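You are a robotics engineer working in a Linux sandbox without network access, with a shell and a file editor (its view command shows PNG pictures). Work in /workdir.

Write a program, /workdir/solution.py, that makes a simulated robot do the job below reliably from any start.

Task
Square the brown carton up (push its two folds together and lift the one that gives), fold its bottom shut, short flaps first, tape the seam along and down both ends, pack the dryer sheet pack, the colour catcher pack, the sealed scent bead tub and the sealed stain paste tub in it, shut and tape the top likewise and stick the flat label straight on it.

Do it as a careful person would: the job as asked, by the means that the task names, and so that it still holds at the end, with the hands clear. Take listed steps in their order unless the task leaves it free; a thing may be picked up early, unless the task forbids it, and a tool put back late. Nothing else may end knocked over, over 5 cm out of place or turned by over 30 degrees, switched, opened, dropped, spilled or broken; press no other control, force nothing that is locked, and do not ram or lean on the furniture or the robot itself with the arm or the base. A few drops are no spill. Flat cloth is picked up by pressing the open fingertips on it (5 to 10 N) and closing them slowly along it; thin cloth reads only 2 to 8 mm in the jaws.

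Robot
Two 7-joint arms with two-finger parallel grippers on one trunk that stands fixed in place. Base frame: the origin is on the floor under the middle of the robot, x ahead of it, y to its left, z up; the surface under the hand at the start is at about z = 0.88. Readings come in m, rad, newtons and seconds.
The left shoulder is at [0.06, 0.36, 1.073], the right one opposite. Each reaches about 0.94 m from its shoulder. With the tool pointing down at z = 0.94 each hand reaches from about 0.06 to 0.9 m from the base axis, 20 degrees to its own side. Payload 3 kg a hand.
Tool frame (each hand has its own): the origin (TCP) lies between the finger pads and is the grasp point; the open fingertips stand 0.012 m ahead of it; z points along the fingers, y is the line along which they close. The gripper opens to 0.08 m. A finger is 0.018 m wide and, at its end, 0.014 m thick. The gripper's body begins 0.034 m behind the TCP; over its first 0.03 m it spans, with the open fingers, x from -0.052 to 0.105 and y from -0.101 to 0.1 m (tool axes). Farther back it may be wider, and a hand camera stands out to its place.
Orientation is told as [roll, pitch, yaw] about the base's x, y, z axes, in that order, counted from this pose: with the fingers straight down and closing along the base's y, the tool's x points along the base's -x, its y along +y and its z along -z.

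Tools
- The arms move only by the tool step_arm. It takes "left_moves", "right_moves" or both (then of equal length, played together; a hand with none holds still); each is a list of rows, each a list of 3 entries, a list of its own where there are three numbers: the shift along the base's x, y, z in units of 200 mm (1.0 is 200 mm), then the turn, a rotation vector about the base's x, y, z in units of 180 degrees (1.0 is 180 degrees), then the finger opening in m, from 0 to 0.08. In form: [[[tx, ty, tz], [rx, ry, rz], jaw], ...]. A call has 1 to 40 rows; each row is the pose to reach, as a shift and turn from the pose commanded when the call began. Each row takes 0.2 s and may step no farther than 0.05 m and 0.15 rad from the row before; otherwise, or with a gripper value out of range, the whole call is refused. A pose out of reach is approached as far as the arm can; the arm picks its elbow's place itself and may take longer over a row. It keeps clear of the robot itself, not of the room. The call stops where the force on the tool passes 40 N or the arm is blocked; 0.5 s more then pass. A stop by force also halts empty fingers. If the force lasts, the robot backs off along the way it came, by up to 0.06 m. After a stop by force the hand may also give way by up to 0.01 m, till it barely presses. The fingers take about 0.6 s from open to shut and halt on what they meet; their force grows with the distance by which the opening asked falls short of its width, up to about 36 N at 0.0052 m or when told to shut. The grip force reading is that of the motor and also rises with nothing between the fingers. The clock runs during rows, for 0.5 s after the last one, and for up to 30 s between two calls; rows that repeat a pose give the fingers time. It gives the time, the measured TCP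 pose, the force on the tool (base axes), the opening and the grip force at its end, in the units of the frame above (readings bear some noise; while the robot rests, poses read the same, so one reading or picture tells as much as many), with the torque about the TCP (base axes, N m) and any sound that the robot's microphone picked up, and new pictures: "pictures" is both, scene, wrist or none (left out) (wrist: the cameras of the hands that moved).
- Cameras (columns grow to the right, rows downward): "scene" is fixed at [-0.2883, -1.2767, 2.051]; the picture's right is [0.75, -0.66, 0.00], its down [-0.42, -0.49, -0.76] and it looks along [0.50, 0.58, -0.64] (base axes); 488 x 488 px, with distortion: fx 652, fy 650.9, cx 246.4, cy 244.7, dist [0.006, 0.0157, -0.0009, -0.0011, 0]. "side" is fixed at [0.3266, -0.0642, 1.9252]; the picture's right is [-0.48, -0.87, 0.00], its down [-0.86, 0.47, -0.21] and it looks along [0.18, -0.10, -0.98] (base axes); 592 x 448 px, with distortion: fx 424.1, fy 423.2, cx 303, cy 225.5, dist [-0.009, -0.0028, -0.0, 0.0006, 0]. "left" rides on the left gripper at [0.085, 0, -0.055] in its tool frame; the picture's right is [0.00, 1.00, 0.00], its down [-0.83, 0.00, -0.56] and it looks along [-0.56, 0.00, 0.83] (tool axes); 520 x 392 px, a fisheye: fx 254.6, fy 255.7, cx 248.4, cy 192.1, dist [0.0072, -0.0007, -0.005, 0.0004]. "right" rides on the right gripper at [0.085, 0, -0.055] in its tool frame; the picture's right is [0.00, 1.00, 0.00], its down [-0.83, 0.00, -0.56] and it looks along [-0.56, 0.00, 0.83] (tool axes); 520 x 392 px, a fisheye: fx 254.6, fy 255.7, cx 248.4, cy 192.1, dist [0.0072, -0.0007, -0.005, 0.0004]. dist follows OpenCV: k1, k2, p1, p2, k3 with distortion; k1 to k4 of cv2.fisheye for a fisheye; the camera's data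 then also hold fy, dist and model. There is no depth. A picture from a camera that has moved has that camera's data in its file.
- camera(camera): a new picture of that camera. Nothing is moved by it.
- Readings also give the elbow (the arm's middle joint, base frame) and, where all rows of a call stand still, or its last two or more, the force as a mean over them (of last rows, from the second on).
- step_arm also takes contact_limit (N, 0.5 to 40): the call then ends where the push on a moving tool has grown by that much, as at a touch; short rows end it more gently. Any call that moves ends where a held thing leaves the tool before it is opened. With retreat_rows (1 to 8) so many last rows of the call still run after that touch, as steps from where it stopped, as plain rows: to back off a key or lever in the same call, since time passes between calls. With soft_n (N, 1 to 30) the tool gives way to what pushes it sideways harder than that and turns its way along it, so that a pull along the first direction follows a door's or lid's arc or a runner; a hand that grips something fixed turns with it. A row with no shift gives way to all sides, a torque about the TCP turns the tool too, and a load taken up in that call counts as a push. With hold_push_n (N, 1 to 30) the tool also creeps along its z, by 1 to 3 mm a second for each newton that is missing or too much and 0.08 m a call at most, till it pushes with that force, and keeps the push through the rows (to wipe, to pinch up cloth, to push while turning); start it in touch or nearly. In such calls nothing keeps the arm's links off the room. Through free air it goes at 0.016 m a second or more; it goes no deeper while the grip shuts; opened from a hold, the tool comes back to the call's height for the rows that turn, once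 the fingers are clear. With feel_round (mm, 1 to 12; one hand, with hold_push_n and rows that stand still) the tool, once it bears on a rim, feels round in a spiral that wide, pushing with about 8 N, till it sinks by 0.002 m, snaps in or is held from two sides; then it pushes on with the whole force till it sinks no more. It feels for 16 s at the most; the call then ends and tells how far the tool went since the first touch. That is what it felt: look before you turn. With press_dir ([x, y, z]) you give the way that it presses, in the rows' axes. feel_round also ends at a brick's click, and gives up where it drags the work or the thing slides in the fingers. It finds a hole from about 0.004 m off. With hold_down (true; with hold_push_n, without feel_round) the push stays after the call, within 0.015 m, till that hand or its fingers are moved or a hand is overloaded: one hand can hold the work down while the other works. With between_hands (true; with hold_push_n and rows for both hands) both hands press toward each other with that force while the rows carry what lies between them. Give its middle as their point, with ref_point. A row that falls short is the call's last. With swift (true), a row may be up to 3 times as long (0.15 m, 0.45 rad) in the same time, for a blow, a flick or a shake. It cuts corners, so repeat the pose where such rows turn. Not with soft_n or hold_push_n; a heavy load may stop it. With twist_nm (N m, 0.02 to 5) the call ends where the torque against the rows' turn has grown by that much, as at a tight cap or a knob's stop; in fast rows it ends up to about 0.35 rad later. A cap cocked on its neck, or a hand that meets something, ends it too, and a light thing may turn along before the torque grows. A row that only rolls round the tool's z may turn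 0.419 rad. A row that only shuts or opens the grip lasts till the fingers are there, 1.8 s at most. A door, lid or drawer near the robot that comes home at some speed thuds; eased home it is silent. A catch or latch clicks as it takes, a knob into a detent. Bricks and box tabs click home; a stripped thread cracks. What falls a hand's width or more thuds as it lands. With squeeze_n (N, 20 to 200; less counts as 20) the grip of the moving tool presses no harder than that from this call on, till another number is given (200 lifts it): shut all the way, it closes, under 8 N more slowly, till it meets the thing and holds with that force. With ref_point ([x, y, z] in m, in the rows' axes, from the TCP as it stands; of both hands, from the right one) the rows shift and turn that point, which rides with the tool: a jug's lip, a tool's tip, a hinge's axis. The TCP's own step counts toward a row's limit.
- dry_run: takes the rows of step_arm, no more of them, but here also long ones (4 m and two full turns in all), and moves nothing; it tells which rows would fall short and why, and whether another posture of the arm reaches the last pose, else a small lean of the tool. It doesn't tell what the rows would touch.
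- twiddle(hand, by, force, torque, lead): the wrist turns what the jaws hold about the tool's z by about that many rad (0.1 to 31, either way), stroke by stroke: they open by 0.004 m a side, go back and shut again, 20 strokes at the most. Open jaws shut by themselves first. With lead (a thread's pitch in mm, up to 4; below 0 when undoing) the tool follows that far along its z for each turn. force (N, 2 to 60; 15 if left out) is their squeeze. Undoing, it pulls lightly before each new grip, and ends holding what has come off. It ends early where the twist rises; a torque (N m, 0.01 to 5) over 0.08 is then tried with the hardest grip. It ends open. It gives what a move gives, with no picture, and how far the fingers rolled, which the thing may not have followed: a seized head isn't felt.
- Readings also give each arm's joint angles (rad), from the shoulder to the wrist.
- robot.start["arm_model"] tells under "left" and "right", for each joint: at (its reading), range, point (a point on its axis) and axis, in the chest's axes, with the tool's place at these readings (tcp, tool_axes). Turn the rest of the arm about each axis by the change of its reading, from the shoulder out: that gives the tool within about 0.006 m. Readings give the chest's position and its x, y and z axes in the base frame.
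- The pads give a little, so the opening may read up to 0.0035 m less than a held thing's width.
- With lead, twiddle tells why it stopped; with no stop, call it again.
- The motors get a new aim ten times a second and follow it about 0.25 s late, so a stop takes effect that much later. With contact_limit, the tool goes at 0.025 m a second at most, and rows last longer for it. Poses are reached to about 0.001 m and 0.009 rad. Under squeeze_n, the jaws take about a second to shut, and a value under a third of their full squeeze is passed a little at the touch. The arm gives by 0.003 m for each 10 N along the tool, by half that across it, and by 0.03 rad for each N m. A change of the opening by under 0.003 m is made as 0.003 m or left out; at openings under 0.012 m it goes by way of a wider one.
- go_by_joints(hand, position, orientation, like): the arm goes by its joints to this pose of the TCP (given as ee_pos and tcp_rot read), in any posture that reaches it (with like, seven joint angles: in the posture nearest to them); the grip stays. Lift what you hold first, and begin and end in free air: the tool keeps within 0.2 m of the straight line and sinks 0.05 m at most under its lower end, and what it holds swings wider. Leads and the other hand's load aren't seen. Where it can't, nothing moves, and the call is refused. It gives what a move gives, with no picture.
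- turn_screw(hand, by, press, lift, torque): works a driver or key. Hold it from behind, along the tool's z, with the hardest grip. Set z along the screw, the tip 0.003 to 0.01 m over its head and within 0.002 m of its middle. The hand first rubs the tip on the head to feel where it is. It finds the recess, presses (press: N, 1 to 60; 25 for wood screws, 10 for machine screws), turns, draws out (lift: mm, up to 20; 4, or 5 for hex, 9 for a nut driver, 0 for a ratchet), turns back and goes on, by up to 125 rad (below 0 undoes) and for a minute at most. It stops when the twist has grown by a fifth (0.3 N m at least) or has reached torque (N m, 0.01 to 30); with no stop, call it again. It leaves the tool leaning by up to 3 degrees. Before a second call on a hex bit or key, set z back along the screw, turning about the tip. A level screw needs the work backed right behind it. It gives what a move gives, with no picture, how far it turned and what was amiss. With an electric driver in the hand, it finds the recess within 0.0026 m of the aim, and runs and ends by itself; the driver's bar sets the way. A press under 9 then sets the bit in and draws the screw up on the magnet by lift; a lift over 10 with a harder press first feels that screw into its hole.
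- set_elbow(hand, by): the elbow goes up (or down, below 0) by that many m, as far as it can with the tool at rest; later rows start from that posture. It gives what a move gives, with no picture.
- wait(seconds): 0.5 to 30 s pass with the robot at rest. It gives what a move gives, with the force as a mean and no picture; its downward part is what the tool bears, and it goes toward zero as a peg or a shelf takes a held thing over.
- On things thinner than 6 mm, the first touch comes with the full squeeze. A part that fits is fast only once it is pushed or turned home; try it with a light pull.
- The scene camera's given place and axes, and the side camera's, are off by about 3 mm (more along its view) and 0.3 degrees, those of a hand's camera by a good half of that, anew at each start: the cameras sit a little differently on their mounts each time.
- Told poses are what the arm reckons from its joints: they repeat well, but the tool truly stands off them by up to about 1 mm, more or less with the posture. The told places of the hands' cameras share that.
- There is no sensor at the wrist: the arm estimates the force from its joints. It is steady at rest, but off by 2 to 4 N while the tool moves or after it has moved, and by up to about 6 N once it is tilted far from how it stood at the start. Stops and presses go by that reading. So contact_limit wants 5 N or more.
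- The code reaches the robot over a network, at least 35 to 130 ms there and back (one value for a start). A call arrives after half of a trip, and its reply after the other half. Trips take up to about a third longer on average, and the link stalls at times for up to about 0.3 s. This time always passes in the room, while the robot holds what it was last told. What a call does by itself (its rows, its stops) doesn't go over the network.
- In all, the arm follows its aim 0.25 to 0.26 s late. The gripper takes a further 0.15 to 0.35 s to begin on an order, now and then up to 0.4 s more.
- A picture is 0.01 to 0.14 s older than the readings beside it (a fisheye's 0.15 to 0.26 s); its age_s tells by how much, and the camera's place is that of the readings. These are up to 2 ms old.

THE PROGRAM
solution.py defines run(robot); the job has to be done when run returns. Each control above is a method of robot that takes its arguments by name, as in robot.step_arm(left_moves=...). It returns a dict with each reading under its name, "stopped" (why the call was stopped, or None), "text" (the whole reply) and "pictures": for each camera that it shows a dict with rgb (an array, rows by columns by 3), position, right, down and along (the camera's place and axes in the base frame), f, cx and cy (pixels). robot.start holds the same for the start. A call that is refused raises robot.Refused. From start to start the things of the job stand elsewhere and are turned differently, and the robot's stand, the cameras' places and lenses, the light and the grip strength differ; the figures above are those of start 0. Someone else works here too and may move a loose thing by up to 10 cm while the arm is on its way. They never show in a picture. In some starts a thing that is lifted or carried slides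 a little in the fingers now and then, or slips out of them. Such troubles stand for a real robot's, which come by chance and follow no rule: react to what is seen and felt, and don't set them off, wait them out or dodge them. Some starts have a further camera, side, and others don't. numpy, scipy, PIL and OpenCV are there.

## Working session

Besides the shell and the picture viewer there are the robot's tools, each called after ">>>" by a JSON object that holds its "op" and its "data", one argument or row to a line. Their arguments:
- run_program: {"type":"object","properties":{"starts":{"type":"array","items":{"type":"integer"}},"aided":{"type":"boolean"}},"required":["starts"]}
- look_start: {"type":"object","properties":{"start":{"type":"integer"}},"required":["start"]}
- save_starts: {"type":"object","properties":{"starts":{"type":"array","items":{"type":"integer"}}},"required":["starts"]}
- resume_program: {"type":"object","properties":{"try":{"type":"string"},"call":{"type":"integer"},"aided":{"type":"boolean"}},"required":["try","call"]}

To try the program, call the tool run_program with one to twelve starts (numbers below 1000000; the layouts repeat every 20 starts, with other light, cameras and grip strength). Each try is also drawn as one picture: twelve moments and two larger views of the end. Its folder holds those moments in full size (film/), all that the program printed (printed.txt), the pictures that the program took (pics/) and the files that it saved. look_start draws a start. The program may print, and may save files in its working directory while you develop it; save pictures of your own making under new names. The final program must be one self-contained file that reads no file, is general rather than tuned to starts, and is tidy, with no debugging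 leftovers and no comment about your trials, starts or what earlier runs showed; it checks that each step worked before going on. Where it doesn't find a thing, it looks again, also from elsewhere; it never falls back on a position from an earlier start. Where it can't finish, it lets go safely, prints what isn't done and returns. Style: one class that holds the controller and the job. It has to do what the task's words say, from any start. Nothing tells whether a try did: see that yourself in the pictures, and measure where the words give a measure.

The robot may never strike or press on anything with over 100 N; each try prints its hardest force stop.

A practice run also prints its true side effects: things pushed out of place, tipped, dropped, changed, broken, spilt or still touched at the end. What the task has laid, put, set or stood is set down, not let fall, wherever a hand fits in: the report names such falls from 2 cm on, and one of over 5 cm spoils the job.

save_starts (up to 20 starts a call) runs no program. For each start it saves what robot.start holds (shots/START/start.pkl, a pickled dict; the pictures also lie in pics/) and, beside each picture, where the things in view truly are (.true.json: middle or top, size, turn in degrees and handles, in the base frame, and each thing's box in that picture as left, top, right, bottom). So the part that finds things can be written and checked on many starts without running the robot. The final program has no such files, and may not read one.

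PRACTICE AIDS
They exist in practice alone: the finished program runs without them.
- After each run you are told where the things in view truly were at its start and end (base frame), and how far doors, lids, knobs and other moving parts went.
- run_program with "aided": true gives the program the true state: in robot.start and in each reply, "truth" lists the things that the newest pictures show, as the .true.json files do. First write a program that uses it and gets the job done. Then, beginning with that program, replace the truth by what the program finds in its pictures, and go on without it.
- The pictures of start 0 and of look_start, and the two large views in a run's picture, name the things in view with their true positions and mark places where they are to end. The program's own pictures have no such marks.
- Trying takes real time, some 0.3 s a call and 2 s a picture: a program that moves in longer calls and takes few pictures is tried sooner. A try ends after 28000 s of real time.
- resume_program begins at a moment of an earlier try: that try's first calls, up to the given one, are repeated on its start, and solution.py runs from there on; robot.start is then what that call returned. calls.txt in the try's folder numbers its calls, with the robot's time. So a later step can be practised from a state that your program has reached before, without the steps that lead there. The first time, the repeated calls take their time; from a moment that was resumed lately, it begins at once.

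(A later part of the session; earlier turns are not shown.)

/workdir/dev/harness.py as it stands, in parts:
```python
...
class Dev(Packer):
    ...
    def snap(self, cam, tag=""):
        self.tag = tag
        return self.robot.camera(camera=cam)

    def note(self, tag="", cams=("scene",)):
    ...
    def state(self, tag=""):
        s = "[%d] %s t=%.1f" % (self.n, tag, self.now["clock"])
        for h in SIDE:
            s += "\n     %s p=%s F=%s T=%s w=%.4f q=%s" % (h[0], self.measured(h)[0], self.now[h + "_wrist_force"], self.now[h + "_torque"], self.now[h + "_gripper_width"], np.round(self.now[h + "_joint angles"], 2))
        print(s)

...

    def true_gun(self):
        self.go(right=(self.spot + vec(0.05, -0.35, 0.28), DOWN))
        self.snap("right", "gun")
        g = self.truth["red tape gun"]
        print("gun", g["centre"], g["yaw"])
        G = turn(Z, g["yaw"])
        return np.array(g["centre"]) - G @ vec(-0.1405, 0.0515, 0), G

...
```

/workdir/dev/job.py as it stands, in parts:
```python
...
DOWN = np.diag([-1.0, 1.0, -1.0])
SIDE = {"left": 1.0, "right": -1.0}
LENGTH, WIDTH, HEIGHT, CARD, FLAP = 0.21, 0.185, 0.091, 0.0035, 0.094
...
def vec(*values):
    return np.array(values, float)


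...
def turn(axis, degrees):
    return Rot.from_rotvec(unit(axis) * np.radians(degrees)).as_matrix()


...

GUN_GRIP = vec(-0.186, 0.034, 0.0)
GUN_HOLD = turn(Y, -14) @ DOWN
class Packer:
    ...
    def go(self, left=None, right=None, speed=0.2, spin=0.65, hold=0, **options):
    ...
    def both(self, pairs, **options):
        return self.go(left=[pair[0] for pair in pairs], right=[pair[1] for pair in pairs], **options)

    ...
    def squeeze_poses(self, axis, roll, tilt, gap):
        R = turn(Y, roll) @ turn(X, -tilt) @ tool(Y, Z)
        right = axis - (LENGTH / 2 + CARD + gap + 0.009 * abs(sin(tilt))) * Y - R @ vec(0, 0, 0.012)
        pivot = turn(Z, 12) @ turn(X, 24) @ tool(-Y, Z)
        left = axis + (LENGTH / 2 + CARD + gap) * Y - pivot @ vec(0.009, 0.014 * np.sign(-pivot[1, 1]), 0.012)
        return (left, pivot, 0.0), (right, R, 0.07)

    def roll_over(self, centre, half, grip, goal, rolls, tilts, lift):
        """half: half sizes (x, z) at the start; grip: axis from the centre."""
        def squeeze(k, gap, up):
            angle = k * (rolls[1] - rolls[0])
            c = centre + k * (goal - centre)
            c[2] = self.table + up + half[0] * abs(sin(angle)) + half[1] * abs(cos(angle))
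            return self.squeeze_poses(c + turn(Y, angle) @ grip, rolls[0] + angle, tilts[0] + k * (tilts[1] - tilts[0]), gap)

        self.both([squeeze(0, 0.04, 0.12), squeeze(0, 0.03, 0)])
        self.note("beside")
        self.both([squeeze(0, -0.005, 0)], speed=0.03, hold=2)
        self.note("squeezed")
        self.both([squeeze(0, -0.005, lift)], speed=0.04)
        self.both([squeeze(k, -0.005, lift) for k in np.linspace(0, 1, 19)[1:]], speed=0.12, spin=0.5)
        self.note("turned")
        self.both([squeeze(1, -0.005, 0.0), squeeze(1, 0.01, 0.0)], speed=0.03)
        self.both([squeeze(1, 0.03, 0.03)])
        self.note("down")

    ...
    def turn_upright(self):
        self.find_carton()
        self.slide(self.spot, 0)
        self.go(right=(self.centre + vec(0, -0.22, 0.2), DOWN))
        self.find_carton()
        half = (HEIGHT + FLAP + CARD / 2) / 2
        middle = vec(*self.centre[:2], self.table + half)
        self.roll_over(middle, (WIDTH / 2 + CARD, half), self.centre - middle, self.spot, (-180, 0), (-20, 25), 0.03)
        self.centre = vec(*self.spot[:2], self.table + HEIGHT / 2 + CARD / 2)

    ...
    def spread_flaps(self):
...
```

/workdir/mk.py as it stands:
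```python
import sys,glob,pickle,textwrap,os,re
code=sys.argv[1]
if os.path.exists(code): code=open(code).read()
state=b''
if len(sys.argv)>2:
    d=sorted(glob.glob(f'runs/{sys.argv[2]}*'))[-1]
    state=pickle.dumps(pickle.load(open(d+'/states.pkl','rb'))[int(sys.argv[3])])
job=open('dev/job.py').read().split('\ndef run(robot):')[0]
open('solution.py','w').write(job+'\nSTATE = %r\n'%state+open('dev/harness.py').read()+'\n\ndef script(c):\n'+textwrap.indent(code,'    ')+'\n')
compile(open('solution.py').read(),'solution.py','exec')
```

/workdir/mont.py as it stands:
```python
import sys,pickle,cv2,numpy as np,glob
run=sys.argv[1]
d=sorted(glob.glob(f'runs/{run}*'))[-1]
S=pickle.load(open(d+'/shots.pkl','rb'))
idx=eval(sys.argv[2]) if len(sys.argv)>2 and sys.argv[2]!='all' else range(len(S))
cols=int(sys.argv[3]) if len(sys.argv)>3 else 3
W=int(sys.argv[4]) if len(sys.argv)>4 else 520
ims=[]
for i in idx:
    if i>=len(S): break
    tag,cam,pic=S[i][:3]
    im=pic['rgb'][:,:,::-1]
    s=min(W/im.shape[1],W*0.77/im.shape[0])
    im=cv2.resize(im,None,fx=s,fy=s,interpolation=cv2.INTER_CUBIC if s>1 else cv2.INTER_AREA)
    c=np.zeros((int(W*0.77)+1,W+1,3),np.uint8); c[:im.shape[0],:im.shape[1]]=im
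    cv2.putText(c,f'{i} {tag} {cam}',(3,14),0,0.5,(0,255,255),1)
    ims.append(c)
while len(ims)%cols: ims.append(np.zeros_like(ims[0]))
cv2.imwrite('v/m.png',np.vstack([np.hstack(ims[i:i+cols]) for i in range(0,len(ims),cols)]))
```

>>> {"op": "resume_program", "data": {
  "try": "045_start11",
  "call": 154,
  "aided": true
}}

```text
start 11: the program crashed; ended at 319 s after 20 calls; force stops 0; side effects: none; picture: runs/046_start11/film.png
truly, at the start (base frame, m): brown carton middle [0.553, -0.233, 0.882], turned -89.0 degrees; dryer sheet pack middle [0.52, 0.075, 0.917], turned -90.0 degrees; brown carton inside top [0.513, -0.234, 0.976], turned -89.0 degrees; colour catcher pack middle [0.52, -0.035, 0.915], turned -90.0 degrees; sealed scent bead tub middle [0.44, 0.075, 0.916], turned -90.0 degrees; sealed stain paste tub middle [0.44, -0.035, 0.912], turned -90.0 degrees; flat label middle [0.64, 0.02, 0.967], turned -90.0 degrees; label feeder middle [0.666, 0.02, 0.929], turned -90.0 degrees; supplies work board middle [0.565, 0.02, 0.886], turned -90.0 degrees; brown carton back bottom flap middle [0.464, -0.42, 0.892], turned to 0.0 degrees (shut 90.0, open 0.0); brown carton back wall middle [0.557, -0.418, 0.892], turned to 178.0 degrees (shut 90.0, open 0.0); brown carton right bottom flap middle [0.469, -0.433, 0.885], turned to -0.0 degrees (shut 90.0, open 0.0); brown carton right wall middle [0.557, -0.431, 0.885], turned to 2.0 degrees (shut 90.0, open 0.0); brown carton back top flap middle [0.65, -0.416, 0.892], turned to 0.0 degrees (shut 90.0, open 0.0); brown carton right top flap middle [0.646, -0.429, 0.885], turned to -0.0 degrees (shut 90.0, open 0.0); brown carton front bottom flap middle [0.46, -0.235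, 0.882], turned to 0.0 degrees (shut 90.0, open 0.0)
truly, at the end (base frame, m): brown carton middle [0.407, -0.32, 0.927], turned 90.0 degrees; dryer sheet pack middle [0.52, 0.075, 0.917], turned -90.0 degrees; colour catcher pack middle [0.521, -0.027, 0.915], turned -90.0 degrees; sealed scent bead tub middle [0.44, 0.075, 0.916], turned -90.0 degrees; sealed stain paste tub middle [0.44, -0.035, 0.912], turned -90.0 degrees; flat label middle [0.64, 0.02, 0.967], turned -90.0 degrees; brown carton right wall middle [0.502, -0.213, 0.927], turned to 89.8 degrees (shut 90.0, open 0.0); brown carton left wall middle [0.502, -0.427, 0.927], turned to 89.8 degrees (shut 90.0, open 0.0); brown carton left top flap middle [0.502, -0.427, 1.016], turned to -0.0 degrees (shut 90.0, open 0.0); brown carton right top flap middle [0.502, -0.213, 1.016], turned to -0.0 degrees (shut 90.0, open 0.0); brown carton right bottom flap middle [0.502, -0.26, 0.886], turned to 89.9 degrees (shut 90.0, open 0.0); brown carton left bottom flap middle [0.502, -0.38, 0.886], turned to 89.9 degrees (shut 90.0, open 0.0); brown carton back bottom flap middle [0.549, -0.32, 0.882], turned to 90.2 degrees (shut 90.0, open 0.0); brown carton front bottom flap middle [0.454, -0.32, 0.882], turned to 90.2 degrees (shut 90.0, open 0.0); brown carton back wall middle [0.596, -0.32, 0.927], turned to 90.2 degrees (shut 90.0, open 0.0); brown carton front top flap middle [0.408, -0.32, 1.02], turned to 1.2 degrees (shut 90.0, open 0.0)
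truly, parts that move: brown carton back bottom flap turns from 90 (shut) to 0 (open) degrees: 0 at the start, 0 to 90.2 on the way, 90.2 at the end; brown carton back wall turns from 90 (shut) to 0 (open) degrees: 178 at the start, 88.1 to 178 on the way, 90.2 at the end; brown carton right bottom flap turns from 90 (shut) to 0 (open) degrees: -0 at the start, -0 to 90 on the way, 89.9 at the end; brown carton right wall turns from 90 (shut) to 0 (open) degrees: 2 at the start, 2 to 91.9 on the way, 89.8 at the end; brown carton back top flap turns from 90 (shut) to 0 (open) degrees: 0 at the start, -0.8 to 0 on the way, -0.6 at the end; brown carton right top flap turns from 90 (shut) to 0 (open) degrees: -0 at the start, -0 to -0 on the way, -0 at the end; brown carton front bottom flap turns from 90 (shut) to 0 (open) degrees: 0 at the start, 0 to 90.3 on the way, 90.2 at the end; brown carton left bottom flap turns from 90 (shut) to 0 (open) degrees: 89.8 at the start, 87.6 to 90 on the way, 89.9 at the end
[158] pressed [0.613, -0.297, 1.019] 99.0 90 a=89.9 bB=90 fB=90 lB=90 rB=90 F [-2. -1.  0.] [-0. -4.  9.] err [0 0 0] [1 0 5]
[161] slid [0.594, -0.318, 1.019] 91.0 90 a=89.9 bB=90 fB=90 ft=1 lB=90 rB=90 F [-2. -2.  0.] [ 0. -2. -1.] err [0 0 0] [0 0 0]
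[165] beside [0.594, -0.318, 1.019] 91.0 90 a=89.9 bB=90 fB=90 lB=90 rB=90 F [-2. -1. -1.] [ 1. -1. -0.] err [0 0 0] [0 1 0]
[167] squeezed [0.594, -0.319, 1.019] 90.0 90 a=89.9 bB=90 fB=90 lB=90 rB=90 F [-2.  7. -1.] [ -2. -10.  -0.] err [2 4 1] [ 1 -4  1]
[170] turned [0.416, -0.318, 0.923] 89.0 68 a=89.8 bB=90 fB=90 lB=90 rB=90 F [-0.  8.  0.] [ -1. -10.  -1.] err [2 4 0] [ 1 -4  1]
[173] down [0.407, -0.32, 0.927] 90.0 90 a=89.8 bB=90 fB=90 ft=1 lB=90 rB=90 F [-2. -1. -1.] [-0.  0. -1.] err [0 0 0] [0 0 1]
Traceback (most recent call last):
  File "solution.py", line 476, in run
    script(c)
    ~~~~~~^^^
  File "solution.py", line 482, in script
    c.turn_upright(); c.find_carton(); print(c.centre,c.yaw); c.spread_flaps()
                      ~~~~~~~~~~~~~^^
  File "solution.py", line 452, in true_carton
    self.centre = vec(*T["brown carton inside"]["centre" if "centre" in T["brown carton inside"] else "top"][:2], b["centre"][2])
                       ~^^^^^^^^^^^^^^^^^^^^^^^
KeyError: 'brown carton inside'
```

```bash
cd /workdir && head -8 runs/046_start11/printed.txt | cut -c1-220; python3 mont.py 046 "range(4,20)" 4 450
```

```text
[158] pressed [0.613, -0.297, 1.019] 99.0 90 a=89.9 bB=90 fB=90 lB=90 rB=90 F [-2. -1.  0.] [-0. -4.  9.] err [0 0 0] [1 0 5]
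[161] slid [0.594, -0.318, 1.019] 91.0 90 a=89.9 bB=90 fB=90 ft=1 lB=90 rB=90 F [-2. -2.  0.] [ 0. -2. -1.] err [0 0 0] [0 0 0]
[165] beside [0.594, -0.318, 1.019] 91.0 90 a=89.9 bB=90 fB=90 lB=90 rB=90 F [-2. -1. -1.] [ 1. -1. -0.] err [0 0 0] [0 1 0]
[167] squeezed [0.594, -0.319, 1.019] 90.0 90 a=89.9 bB=90 fB=90 lB=90 rB=90 F [-2.  7. -1.] [ -2. -10.  -0.] err [2 4 1] [ 1 -4  1]
[170] turned [0.416, -0.318, 0.923] 89.0 68 a=89.8 bB=90 fB=90 lB=90 rB=90 F [-0.  8.  0.] [ -1. -10.  -1.] err [2 4 0] [ 1 -4  1]
[173] down [0.407, -0.32, 0.927] 90.0 90 a=89.8 bB=90 fB=90 ft=1 lB=90 rB=90 F [-2. -1. -1.] [-0.  0. -1.] err [0 0 0] [0 0 1]
Traceback (most recent call last):
```

View /workdir/v/m.png

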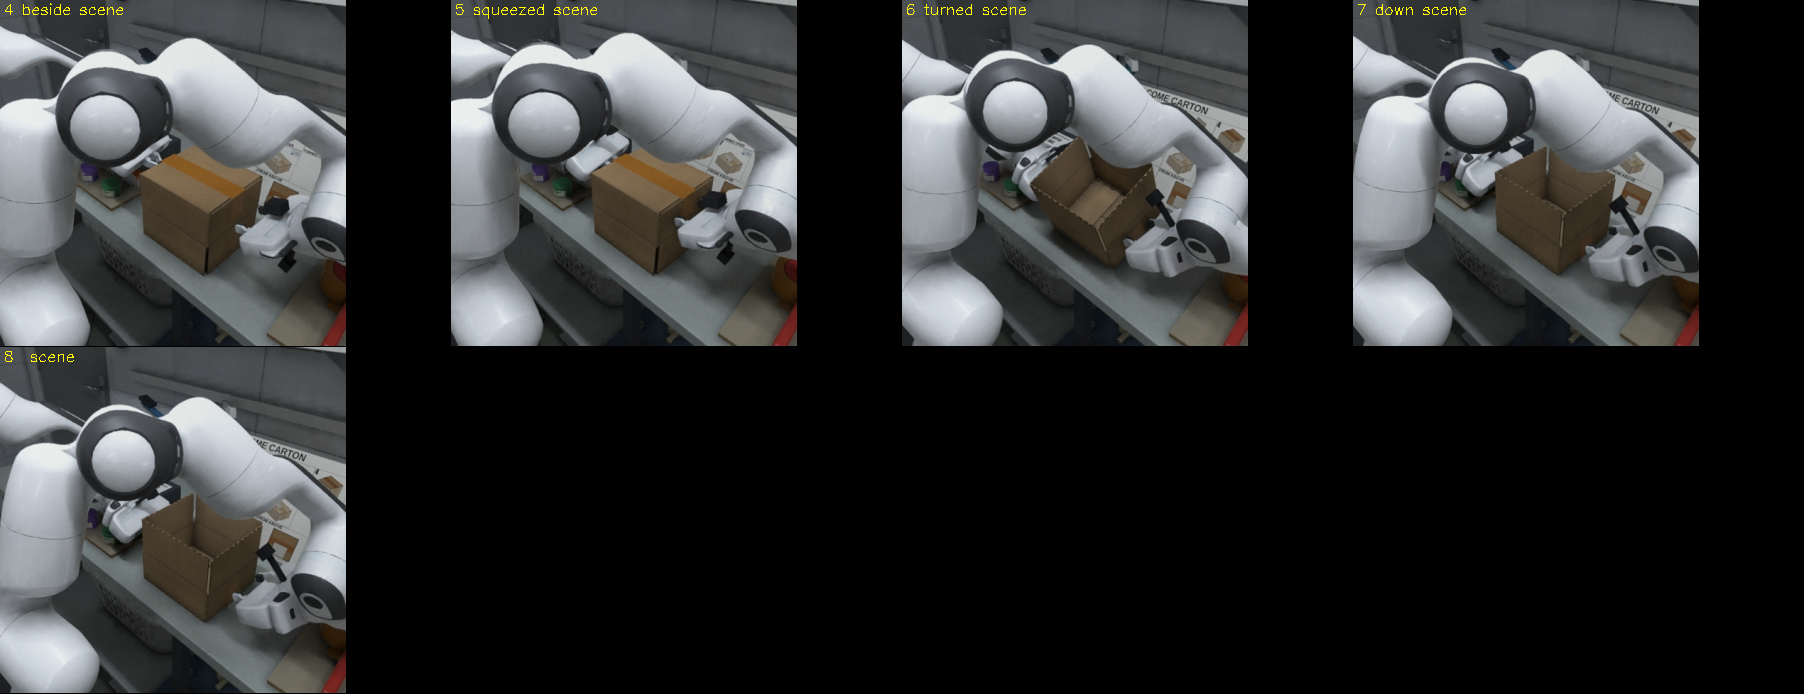

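```bash
cd /workdir && python3 - <<'E'
s=open('dev/job.py').read()
s=s.replace("self.centre - middle, self.spot, (-180, 0), (-20, 25), 0.03)","self.centre - middle - 0.024 * Z, self.spot, (-180, 0), (-20, 20), 0.03)")
s=s.replace('''        self.both([squeeze(k, -0.005, lift) for k in np.linspace(0, 1, 19)[1:]], speed=0.12, spin=0.5)
''','''        for ks in np.linspace(0, 1, 19)[1:].reshape(6, 3):
            self.both([squeeze(k, -0.005, lift) for k in ks], speed=0.12, spin=0.5)
            self.note("roll %.0f" % (ks[-1] * 180))
''')
s=s.replace("pivot = turn(Z, 12) @ turn(X, 24)","pivot = turn(Z, 12) @ turn(X, 30)")
open('dev/job.py','w').write(s)
h=open('dev/harness.py').read()
h=h.replace('''        self.centre = vec(*T["brown carton inside"]["centre" if "centre" in T["brown carton inside"] else "top"][:2], b["centre"][2])''','''        self.centre = vec(*b["centre"]) + turn(Z, b["yaw"]) @ Y * (WIDTH + CARD) / 2 * np.sign(b["centre"][2] - 0.97)''')
open('dev/harness.py','w').write(h)
E
cat > /tmp/s.py <<'E'
half = (HEIGHT + FLAP + CARD / 2) / 2
middle = vec(*c.centre[:2], c.table + half)
c.roll_over(middle, (WIDTH / 2 + CARD, half), c.centre - middle - 0.024 * Z, c.spot, (-180, 0), (-20, 20), 0.03)
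c.find_carton(); print(c.centre,c.yaw); c.spread_flaps()
E
python3 mk.py /tmp/s.py 046 163
```

```text
(no output)
```

>>> {"op": "resume_program", "data": {
  "try": "046_start11",
  "call": 163,
  "aided": true
}}

```text
start 11: the program ran to its end; ended at 349 s after 41 calls; force stops 0; side effects: none; picture: runs/047_start11/film.png
truly, at the start (base frame, m): brown carton middle [0.553, -0.233, 0.882], turned -89.0 degrees; dryer sheet pack middle [0.52, 0.075, 0.917], turned -90.0 degrees; brown carton inside top [0.513, -0.234, 0.976], turned -89.0 degrees; colour catcher pack middle [0.52, -0.035, 0.915], turned -90.0 degrees; sealed scent bead tub middle [0.44, 0.075, 0.916], turned -90.0 degrees; sealed stain paste tub middle [0.44, -0.035, 0.912], turned -90.0 degrees; flat label middle [0.64, 0.02, 0.967], turned -90.0 degrees; label feeder middle [0.666, 0.02, 0.929], turned -90.0 degrees; supplies work board middle [0.565, 0.02, 0.886], turned -90.0 degrees; brown carton back bottom flap middle [0.464, -0.42, 0.892], turned to 0.0 degrees (shut 90.0, open 0.0); brown carton back wall middle [0.557, -0.418, 0.892], turned to 178.0 degrees (shut 90.0, open 0.0); brown carton right bottom flap middle [0.469, -0.433, 0.885], turned to -0.0 degrees (shut 90.0, open 0.0); brown carton right wall middle [0.557, -0.431, 0.885], turned to 2.0 degrees (shut 90.0, open 0.0); brown carton back top flap middle [0.65, -0.416, 0.892], turned to 0.0 degrees (shut 90.0, open 0.0); brown carton right top flap middle [0.646, -0.429, 0.885], turned to -0.0 degrees (shut 90.0, open 0.0); brown carton front bottom flap middle [0.46, -0.235, 0.882], turned to 0.0 degrees (shut 90.0, open 0.0)
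truly, at the end (base frame, m): brown carton middle [0.409, -0.319, 0.927], turned 90.0 degrees; dryer sheet pack middle [0.52, 0.075, 0.917], turned -90.0 degrees; brown carton inside top [0.503, -0.32, 0.888], turned 90.0 degrees; colour catcher pack middle [0.52, -0.035, 0.915], turned -90.0 degrees; sealed scent bead tub middle [0.44, 0.075, 0.916], turned -90.0 degrees; sealed stain paste tub middle [0.44, -0.035, 0.912], turned -90.0 degrees; flat label middle [0.64, 0.02, 0.967], turned -90.0 degrees; brown carton left top flap middle [0.503, -0.471, 0.982], turned to -73.5 degrees (shut 90.0, open 0.0); brown carton right top flap middle [0.503, -0.168, 0.982], turned to -73.6 degrees (shut 90.0, open 0.0); brown carton right wall middle [0.504, -0.213, 0.927], turned to 89.8 degrees (shut 90.0, open 0.0); brown carton left wall middle [0.503, -0.426, 0.927], turned to 89.8 degrees (shut 90.0, open 0.0); brown carton front top flap middle [0.41, -0.319, 1.02], turned to 1.2 degrees (shut 90.0, open 0.0); brown carton back top flap middle [0.598, -0.32, 1.02], turned to -0.6 degrees (shut 90.0, open 0.0); brown carton right bottom flap middle [0.503, -0.26, 0.886], turned to 89.8 degrees (shut 90.0, open 0.0); brown carton left bottom flap middle [0.503, -0.379, 0.886], turned to 89.8 degrees (shut 90.0, open 0.0); brown carton back wall middle [0.598, -0.32, 0.927], turned to 90.2 degrees (shut 90.0, open 0.0)
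truly, parts that move: brown carton back bottom flap turns from 90 (shut) to 0 (open) degrees: 0 at the start, 0 to 90.2 on the way, 90.1 at the end; brown carton back wall turns from 90 (shut) to 0 (open) degrees: 178 at the start, 90.1 to 178 on the way, 90.2 at the end; brown carton right bottom flap turns from 90 (shut) to 0 (open) degrees: -0 at the start, -0 to 90 on the way, 89.8 at the end; brown carton right wall turns from 90 (shut) to 0 (open) degrees: 2 at the start, 2 to 89.9 on the way, 89.8 at the end; brown carton back top flap turns from 90 (shut) to 0 (open) degrees: 0 at the start, -0.8 to 0 on the way, -0.6 at the end; brown carton right top flap turns from 90 (shut) to 0 (open) degrees: -0 at the start, -122.1 to -0 on the way, -73.6 at the end; brown carton front bottom flap turns from 90 (shut) to 0 (open) degrees: 0 at the start, 0 to 90.2 on the way, 90.1 at the end; brown carton left wall turns from 90 (shut) to 0 (open) degrees: 89.9 at the start, 89.8 to 89.9 on the way, 89.8 at the end
[165] beside [0.594, -0.318, 1.019] 91.0 90 a=89.9 bB=90 fB=90 lB=90 rB=90 F [-3. -1. -1.] [-0. -1. -1.] err [0 1 1] [1 0 0]
[167] squeezed [0.594, -0.319, 1.019] 90.0 90 a=89.9 bB=90 fB=90 lB=90 rB=90 F [-2.  8. -0.] [ -2. -10.  -1.] err [2 4 0] [ 1 -4  1]
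[170] roll 30 [0.607, -0.319, 1.05] 90.0 72 a=89.9 bB=90 fB=90 lB=90 rB=90 F [-2.  8. -3.] [ -1. -10.  -3.] err [ 1  4 -1] [ 1 -4  1]
[172] roll 60 [0.599, -0.32, 0.997] 89.0 42 a=89.9 bB=90 fB=90 lB=90 rB=90 F [-2.  7. -1.] [-0. -9. -2.] err [1 4 0] [ 0 -4  1]
[174] roll 90 [0.564, -0.319, 0.92] 89.0 11 a=89.9 bB=90 fB=90 lB=90 rB=90 F [-1.  8. -2.] [  0. -11.   0.] err [2 4 0] [ 1 -4  0]
[176] roll 120 [0.513, -0.32, 0.934] 89.0 19 a=89.9 bB=90 fB=90 ft=1 lB=90 rB=90 F [-0.  8. -2.] [ -1. -10.  -0.] err [ 1  4 -1] [ 0 -4  0]
[178] roll 150 [0.459, -0.319, 0.941] 89.0 48 a=89.9 bB=90 fB=90 lB=90 rB=90 F [-0.  8. -1.] [-1. -8.  1.] err [ 2  4 -1] [ 1 -4  1]
[180] roll 180 [0.425, -0.32, 0.927] 90.0 69 a=89.9 bB=90 fB=90 ft=1 lB=90 rB=90 F [-1.  8. -2.] [  0. -10.  -1.] err [ 2  4 -1] [ 1 -4  0]
[181] turned [0.425, -0.32, 0.927] 90.0 69 a=89.9 bB=90 fB=90 ft=1 lB=90 rB=90 F [-1.  8. -2.] [  0. -10.  -1.] err [ 2  4 -1] [ 1 -4  0]
[184] down [0.409, -0.32, 0.927] 90.0 90 a=89.8 bB=90 ft=1 lB=90 rB=90 F [-2. -2. -1.] [ 0. -2. -4.] err [1 0 0] [1 0 0]
[ 0.5032 -0.32    0.927 ] 0.0
[189] spread 30 [0.409, -0.319, 0.927] 90.0 90 a=89.8 fB=90 ft=1 lB=90 lt=-33 rB=90 rt=-32 F [-1. -6.  3.] [-1.  3.  0.] err [ 0 -1  0] [1 1 0]
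[191] spread 60 [0.409, -0.319, 0.927] 90.0 90 a=89.8 bB=90 ft=1 lB=90 lt=-61 rB=90 rt=-60 F [-0. -3.  5.] [0. 1. 2.] err [0 0 2] [1 0 1]
[193] spread 80 [0.409, -0.319, 0.927] 90.0 90 a=89.8 ft=1 lB=90 lt=-81 rB=90 rt=-81 F [-1. -2.  3.] [0. 0. 2.] err [1 1 2] [ 0 -1  1] gun [174.  48. 100.] 0.0801
[195] spread 100 [0.409, -0.319, 0.927] 90.0 90 a=89.8 bB=90 fB=90 lB=90 lt=-101 rB=90 rt=-101 F [-0. -1.  5.] [-1. -1.  3.] err [1 1 2] [1 0 2] gun [156.  47. 115.] 0.0801
[197] spread 110 [0.409, -0.319, 0.927] 90.0 90 a=89.8 bB=90 fB=90 lB=90 lt=-112 rB=90 rt=-112 F [-1. -1.  4.] [ 0. -1.  1.] err [1 1 1] [ 1 -1  2]
[199] spread 120 [0.409, -0.319, 0.927] 90.0 90 a=89.8 bB=90 fB=90 lB=90 lt=-122 rB=90 rt=-122 F [ 0. -0.  4.] [-0. -4.  2.] err [0 1 2] [1 0 1]
[204] spread [0.409, -0.319, 0.927] 90.0 90 a=89.8 bB=90 ft=1 lB=90 lt=-74 rB=90 rt=-74 F [-2. -1.  0.] [-1. -1. -2.] err [0 0 1] [1 0 1]
```

```bash
cd /workdir && head -8 runs/047_start11/printed.txt | cut -c1-220; python3 mont.py 047 all 5 380
```

```text
[165] beside [0.594, -0.318, 1.019] 91.0 90 a=89.9 bB=90 fB=90 lB=90 rB=90 F [-3. -1. -1.] [-0. -1. -1.] err [0 1 1] [1 0 0]
[167] squeezed [0.594, -0.319, 1.019] 90.0 90 a=89.9 bB=90 fB=90 lB=90 rB=90 F [-2.  8. -0.] [ -2. -10.  -1.] err [2 4 0] [ 1 -4  1]
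[170] roll 30 [0.607, -0.319, 1.05] 90.0 72 a=89.9 bB=90 fB=90 lB=90 rB=90 F [-2.  8. -3.] [ -1. -10.  -3.] err [ 1  4 -1] [ 1 -4  1]
[172] roll 60 [0.599, -0.32, 0.997] 89.0 42 a=89.9 bB=90 fB=90 lB=90 rB=90 F [-2.  7. -1.] [-0. -9. -2.] err [1 4 0] [ 0 -4  1]
[174] roll 90 [0.564, -0.319, 0.92] 89.0 11 a=89.9 bB=90 fB=90 lB=90 rB=90 F [-1.  8. -2.] [  0. -11.   0.] err [2 4 0] [ 1 -4  0]
[176] roll 120 [0.513, -0.32, 0.934] 89.0 19 a=89.9 bB=90 fB=90 ft=1 lB=90 rB=90 F [-0.  8. -2.] [ -1. -10.  -0.] err [ 1  4 -1] [ 0 -4  0]
[178] roll 150 [0.459, -0.319, 0.941] 89.0 48 a=89.9 bB=90 fB=90 lB=90 rB=90 F [-0.  8. -1.] [-1. -8.  1.] err [ 2  4 -1] [ 1 -4  1]
[180] roll 180 [0.425, -0.32, 0.927] 90.0 69 a=89.9 bB=90 fB=90 ft=1 lB=90 rB=90 F [-1.  8. -2.] [  0. -10.  -1.] err [ 2  4 -1] [ 1 -4  0]
```

View /workdir/v/m.png

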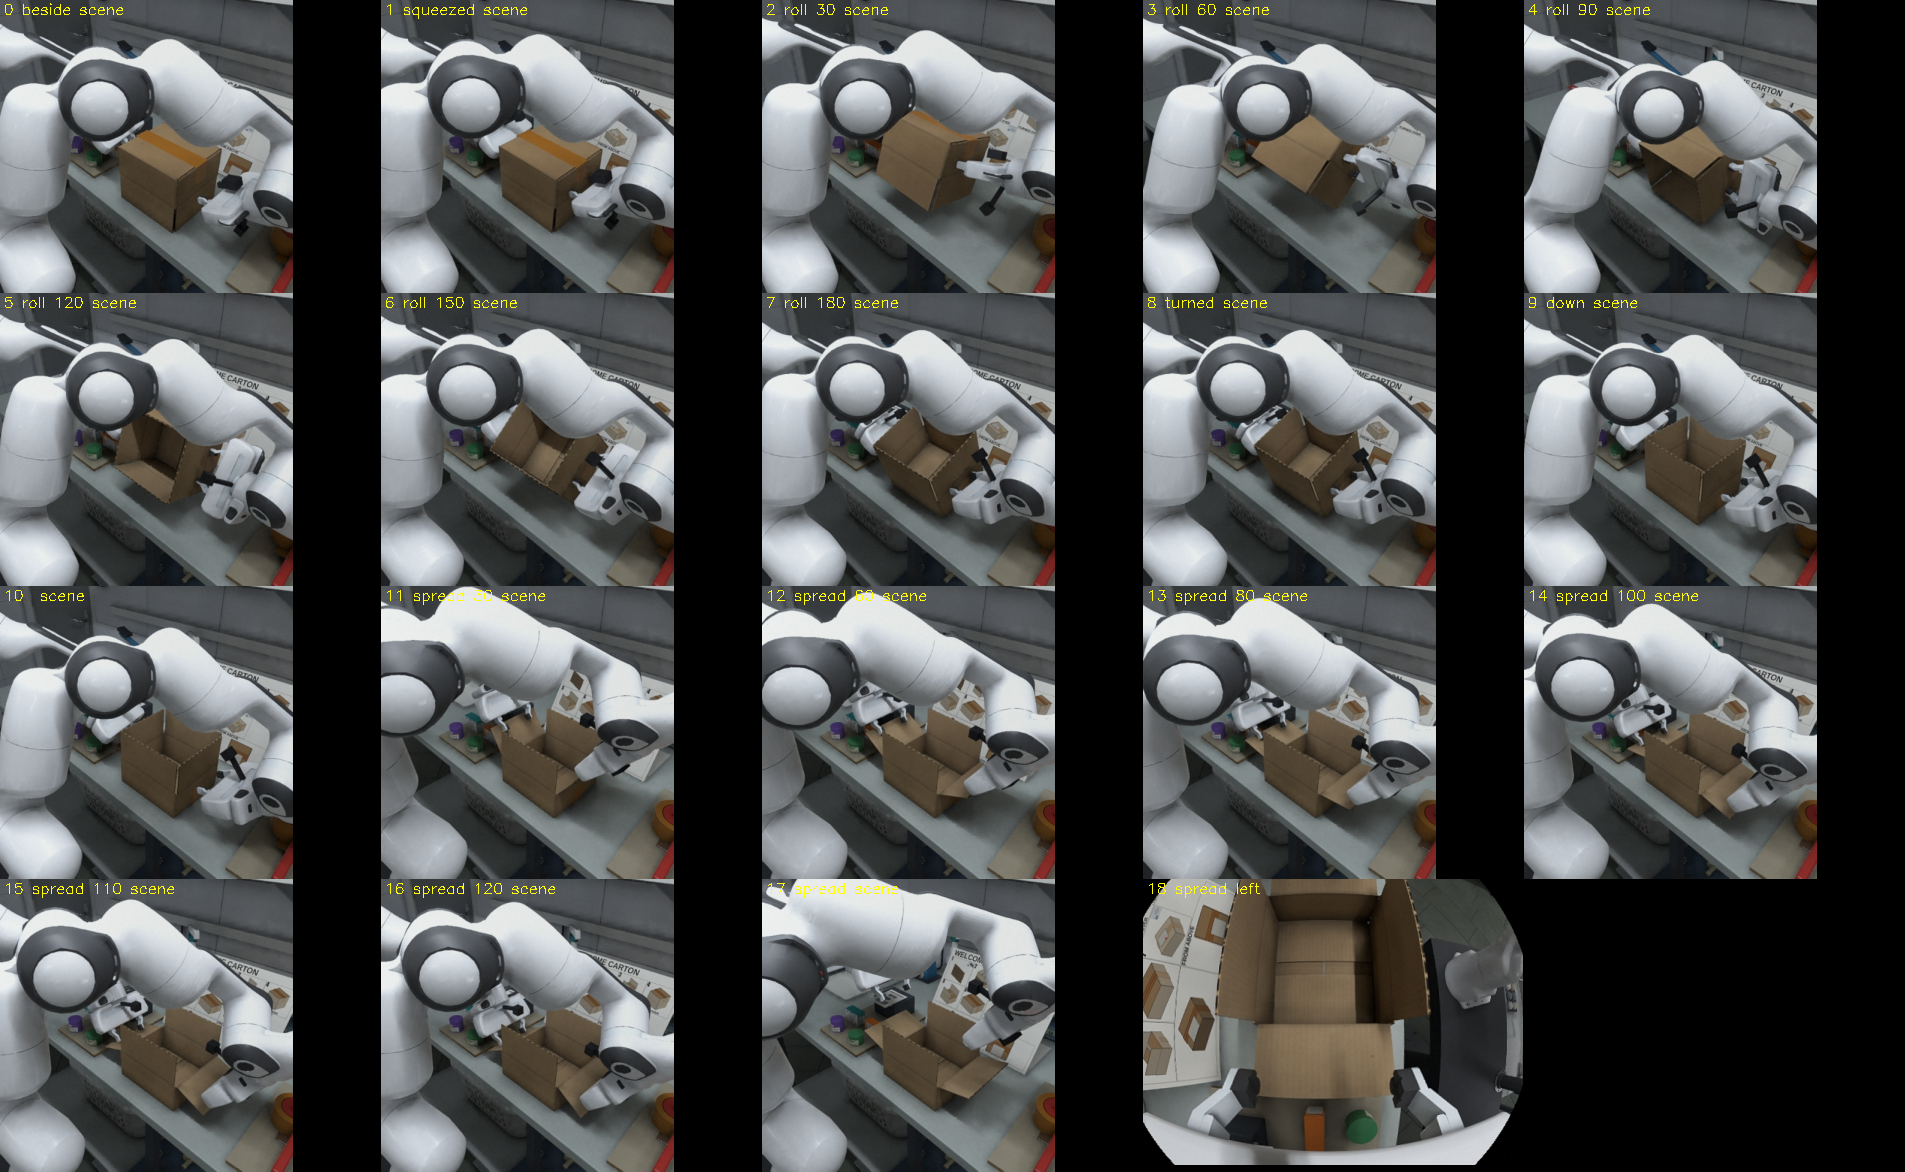

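```bash
cd /workdir
python3 - <<'E'
s=open('dev/job.py').read()
s+='''
    def pack_item(self, name, slot):
        middle, yaw = self.find_item(name)
        width, length, height = ITEMS[name]
        goal = self.centre + turn(Z, self.yaw) @ vec(*slot, 0)
        hand = min(SIDE, key=lambda h: max(np.linalg.norm((p - vec(0.06, 0.36 * SIDE[h], 0))[:2]) for p in (middle, goal)))
        other = "left" if hand == "right" else "right"
        self.go(**{other: (vec(0.4, 0.55 * SIDE[other], 1.2), DOWN)})
        flat = length > width
        pitch = turn(Y, -10 * flat)
        R = turn(Z, (yaw if flat else 0) - 90 * SIDE[hand]) @ pitch @ DOWN
        R2 = turn(Z, self.yaw) @ turn(X, 8 * np.sign(slot[1])) @ turn(Z, 0 if flat else 180) @ pitch @ DOWN
        grip = max(height - 0.006, 0.045 * flat)
        p = middle + (grip - height / 2) * Z
        high = self.table + 0.2
        self.go(**{hand: [(vec(*self.aim[hand][0][:2], high + 0.04),), (vec(*p[:2], high), R, width + 0.022), (p + 0.03 * Z,)]})
        self.note("over " + name, (hand,))
        self.go(**{hand: (p,)}, speed=0.05, hold=1)
        self.go(**{hand: (None, None, 0.0)}, hold=2, squeeze_n=20)
        self.note("gripped %.4f" % self.now[hand + "_gripper_width"], ("scene", hand))
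        goal[2] = self.table + max(2 * CARD + grip + 0.004, 0.05)
        self.go(**{hand: [(vec(*p[:2], high),), (vec(*goal[:2], high), R2), (goal + 0.03 * Z,)]})
        self.go(**{hand: (goal,)}, speed=0.04, hold=1)
        self.note("set", ("scene", hand))
        self.state()
        self.go(**{hand: (None, None, width + 0.012)}, hold=2)
        self.go(**{hand: [(goal + 0.03 * Z,), (vec(*goal[:2], high),)]}, squeeze_n=200)
        self.note("packed", (hand,))

    def pack(self):
        for name, slot in (("paste", (-0.035, -0.036)), ("bead", (-0.035, 0.038)), ("catcher", (0.042, -0.03)), ("dryer", (0.042, 0.03))):
            self.pack_item(name, slot)
'''
s=s.replace("GUN_GRIP =",'''ITEMS = {"paste": (0.053, 0.053, 0.04), "bead": (0.049, 0.049, 0.048), "catcher": (0.032, 0.07, 0.046), "dryer": (0.036, 0.075, 0.05)}
GUN_GRIP =''')
s=s.replace("(-180, 0), (-20, 20), 0.03)","(-180, 0), (-10, 14), 0.03)")
open('dev/job.py','w').write(s)
h=open('dev/harness.py').read()
h=h.replace("    def true_gun",'''    def true_item(self, name):
        self.snap("scene")
        t = [t for k, t in self.truth.items() if name in k][0]
        return vec(*t["centre"]), t["yaw"] % 180 - 90

    def true_gun''')
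open('dev/harness.py','w').write(h)
E
python3 mk.py "c.find_carton(); c.pack()" 047 204
```

```text
(no output)
```

>>> {"op": "resume_program", "data": {
  "try": "047_start11",
  "call": 204,
  "aided": true
}}

```text
start 11: the program ran to its end; ended at 430 s after 61 calls; force stops 0; side effects: none; picture: runs/048_start11/film.png
truly, at the start (base frame, m): brown carton middle [0.553, -0.233, 0.882], turned -89.0 degrees; dryer sheet pack middle [0.52, 0.075, 0.917], turned -90.0 degrees; brown carton inside top [0.513, -0.234, 0.976], turned -89.0 degrees; colour catcher pack middle [0.52, -0.035, 0.915], turned -90.0 degrees; sealed scent bead tub middle [0.44, 0.075, 0.916], turned -90.0 degrees; sealed stain paste tub middle [0.44, -0.035, 0.912], turned -90.0 degrees; flat label middle [0.64, 0.02, 0.967], turned -90.0 degrees; label feeder middle [0.666, 0.02, 0.929], turned -90.0 degrees; supplies work board middle [0.565, 0.02, 0.886], turned -90.0 degrees; brown carton back bottom flap middle [0.464, -0.42, 0.892], turned to 0.0 degrees (shut 90.0, open 0.0); brown carton back wall middle [0.557, -0.418, 0.892], turned to 178.0 degrees (shut 90.0, open 0.0); brown carton right bottom flap middle [0.469, -0.433, 0.885], turned to -0.0 degrees (shut 90.0, open 0.0); brown carton right wall middle [0.557, -0.431, 0.885], turned to 2.0 degrees (shut 90.0, open 0.0); brown carton back top flap middle [0.65, -0.416, 0.892], turned to 0.0 degrees (shut 90.0, open 0.0); brown carton right top flap middle [0.646, -0.429, 0.885], turned to -0.0 degrees (shut 90.0, open 0.0); brown carton front bottom flap middle [0.46, -0.235, 0.882], turned to 0.0 degrees (shut 90.0, open 0.0)
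truly, at the end (base frame, m): brown carton middle [0.409, -0.319, 0.927], turned 90.0 degrees; dryer sheet pack middle [0.546, -0.283, 0.912], turned -180.0 degrees; brown carton inside top [0.503, -0.32, 0.888], turned 90.0 degrees; colour catcher pack middle [0.551, -0.354, 0.91], turned -180.0 degrees; sealed scent bead tub middle [0.469, -0.277, 0.911], turned 0.0 degrees; sealed stain paste tub middle [0.468, -0.36, 0.907], turned -1.0 degrees; flat label middle [0.64, 0.02, 0.967], turned -90.0 degrees; brown carton back top flap middle [0.598, -0.32, 1.02], turned to -0.6 degrees (shut 90.0, open 0.0); brown carton front top flap middle [0.41, -0.319, 1.02], turned to 1.5 degrees (shut 90.0, open 0.0); brown carton right top flap middle [0.503, -0.168, 0.982], turned to -73.6 degrees (shut 90.0, open 0.0); brown carton back wall middle [0.598, -0.32, 0.927], turned to 90.2 degrees (shut 90.0, open 0.0); brown carton right wall middle [0.504, -0.213, 0.927], turned to 89.8 degrees (shut 90.0, open 0.0); brown carton back bottom flap middle [0.551, -0.319, 0.882], turned to 90.0 degrees (shut 90.0, open 0.0); brown carton right bottom flap middle [0.503, -0.26, 0.885], turned to 89.8 degrees (shut 90.0, open 0.0); brown carton left wall middle [0.503, -0.426, 0.927], turned to 89.8 degrees (shut 90.0, open 0.0); brown carton left top flap middle [0.503, -0.471, 0.983], turned to -73.4 degrees (shut 90.0, open 0.0)
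truly, parts that move: brown carton back bottom flap turns from 90 (shut) to 0 (open) degrees: 0 at the start, 0 to 90.2 on the way, 90 at the end; brown carton back wall turns from 90 (shut) to 0 (open) degrees: 178 at the start, 90.1 to 178 on the way, 90.2 at the end; brown carton right bottom flap turns from 90 (shut) to 0 (open) degrees: -0 at the start, -0 to 90 on the way, 89.8 at the end; brown carton right wall turns from 90 (shut) to 0 (open) degrees: 2 at the start, 2 to 89.9 on the way, 89.8 at the end; brown carton back top flap turns from 90 (shut) to 0 (open) degrees: 0 at the start, -0.6 to 0 on the way, -0.6 at the end; brown carton right top flap turns from 90 (shut) to 0 (open) degrees: -0 at the start, -122.1 to -0 on the way, -73.6 at the end; brown carton front bottom flap turns from 90 (shut) to 0 (open) degrees: 0 at the start, 0 to 90.2 on the way, 90 at the end; brown carton left bottom flap turns from 90 (shut) to 0 (open) degrees: 90 at the start, 89.8 to 90 on the way, 89.8 at the end
319, 0.927] 90.0 90 a=89.8 bB=90 fB=90 rB=90 rt=-74 F [-2.  1.  0.] [-2. -0. -1.] err [0 0 0] [1 0 0]
[243] gripped 0.0308 [0.409, -0.319, 0.927] 90.0 90 a=89.8 bB=90 fB=90 rB=90 rt=-90 F [-2.  1. -1.] [ 1. -1.  1.] err [0 0 0] [0 0 1]
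   [245] the right forearm leant on something, up to 38 N | hardest press of base, trunk or arm so far: 37 N | stopped in row 5 (right hand): the arm was blocked (forearm on something outside); the commanded pose is now the measured one
[247] set [0.409, -0.319, 0.927] 90.0 90 a=89.8 bB=90 fB=90 lB=90 lt=-73 rB=90 F [-2. -0. -0.] [-0. -0.  1.] err [0 0 0] [0 0 0]
[247]  t=407.8
     l p=[0.3999 0.5503 1.1999] F=[-1.8, -0.4, -0.4] T=[-0.13, -0.16, -0.14] w=0.0799 q=[ 0.9  -1.1  -0.84  2.2  -0.75  1.78  0.24]
     r p=[ 0.5493 -0.3485  0.944 ] F=[-0.5, -0.5, 0.8] T=[0.07, 0.0, 0.04] w=0.0308 q=[ 0.37 -0.03 -0.34  2.53 -0.32  0.48  0.29]
   [248] the right forearm leant on something, up to 13 N | hardest press of base, trunk or arm so far: 37 N
   [249] the right forearm leant on something, up to 12 N | hardest press of base, trunk or arm so far: 37 N
[250] packed [0.409, -0.319, 0.927] 90.0 90 a=89.8 bB=90 ft=2 lB=90 lt=-73 rt=-74 F [-1. -0. -0.] [-1. -2.  1.] err [0 0 0] [-1 -1  0]
   [252] hardest press of base, trunk or arm so far: 37 N
   [253] hardest press of base, trunk or arm so far: 37 N
[254] over dryer [0.409, -0.319, 0.927] 90.0 90 a=89.8 bB=90 rB=90 rt=-74 F [-1.  0.  1.] [ 1. -1. -1.] err [0 0 0] [ 0  0 -1]
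   [255] hardest press of base, trunk or arm so far: 37 N
   [256] hardest press of base, trunk or arm so far: 37 N
[258] gripped 0.0352 [0.409, -0.319, 0.927] 90.0 90 a=89.8 bB=90 fB=90 rB=90 rt=-74 F [-1.  0.  1.] [-2. -0. -0.] err [0 0 0] [ 0  0 -1]
   [259] hardest press of base, trunk or arm so far: 37 N
   [260] hardest press of base, trunk or arm so far: 37 N
[262] set [0.409, -0.319, 0.927] 90.0 90 a=89.8 bB=90 fB=90 lB=90 rB=90 rt=-74 F [-1. -1.  1.] [-1. -4. -0.] err [0 0 0] [0 0 0]
[262]  t=426.2
     l p=[0.4    0.5501 1.1999] F=[-1.3, -1.0, 1.0] T=[-0.06, -0.15, 0.02] w=0.0799 q=[ 0.9  -1.1  -0.84  2.2  -0.75  1.78  0.24]
     r p=[ 0.5456 -0.2895  0.9356] F=[-1.0, -3.8, -0.1] T=[0.32, -0.08, -0.01] w=0.0352 q=[ 0.49 -0.01 -0.35  2.54  0.26  0.44 -0.08]
   [263] hardest press of base, trunk or arm so far: 37 N
   [264] hardest press of base, trunk or arm so far: 37 N
[265] packed [0.409, -0.319, 0.927] 90.0 90 a=89.8 bB=90 ft=2 lt=-73 rB=90 rt=-74 F [-0. -1.  2.] [-1. -3.  0.] err [0 0 0] [0 0 0]
```

```bash
cd /workdir && head -12 runs/048_start11/printed.txt | cut -c1-220; python3 mont.py 048 "[2,3,4,5,6,7,9,13,14,16,17,18,19,20,21,23,24,25,27,28]" 5 380
```

```text
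[209] over paste [0.409, -0.319, 0.927] 90.0 90 a=89.8 bB=90 fB=90 ft=1 rB=90 rt=-74 F [-2. -0.  0.] [ 0. -2. -1.] err [0 0 0] [1 1 0]
[213] gripped 0.0521 [0.409, -0.319, 0.927] 90.0 90 a=89.8 bB=90 fB=90 ft=1 rB=90 rt=-86 F [-2. -1.  0.] [-1. -1. -1.] err [0 0 0] [1 0 1]
[217] set [0.409, -0.319, 0.927] 90.0 90 a=89.8 bB=90 fB=90 ft=1 lB=90 lt=-73 rB=90 F [-2.  0.  1.] [ 0. -1. -1.] err [0 0 0] [0 0 0]
[217]  t=370.6
     l p=[0.4    0.5502 1.1999] F=[-1.7, 0.2, 1.4] T=[-0.3, -0.22, -0.12] w=0.0799 q=[ 0.9  -1.1  -0.84  2.2  -0.75  1.79  0.24]
     r p=[ 0.4687 -0.3552  0.9305] F=[0.0, -1.4, -1.4] T=[0.2, 0.02, 0.12] w=0.0521 q=[ 0.77 -0.22 -0.75  2.66 -0.46  0.7  -2.75]
[220] packed [0.409, -0.319, 0.927] 90.0 90 a=89.8 fB=90 ft=1 lB=90 lt=-73 rt=-74 F [-2.  0.  1.] [-2. -1. -2.] err [0 0 0] [1 0 0]
[224] over bead [0.409, -0.319, 0.927] 90.0 90 a=89.8 bB=90 fB=90 ft=1 rB=90 rt=-74 F [-1. -0. -0.] [-1. -2. -0.] err [0 0 0] [1 0 1]
[228] gripped 0.0482 [0.409, -0.319, 0.927] 90.0 90 a=89.8 bB=90 fB=90 ft=1 rB=90 rt=-74 F [-1. -0. -0.] [ 0. -2. -0.] err [0 0 0] [1 0 1]
[232] set [0.409, -0.319, 0.927] 90.0 90 a=89.8 bB=90 fB=90 ft=1 lB=90 rB=90 rt=-74 F [-1. -1. -0.] [ 0. -1. -2.] err [0 0 0] [1 0 0]
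[232]  t=389.3
     l p=[0.3999 0.5501 1.2   ] F=[-1.2, -0.8, -0.5] T=[0.06, -0.07, -0.06] w=0.0799 q=[ 0.9  -1.1  -0.84  2.2  -0.75  1.79  0.24]
```

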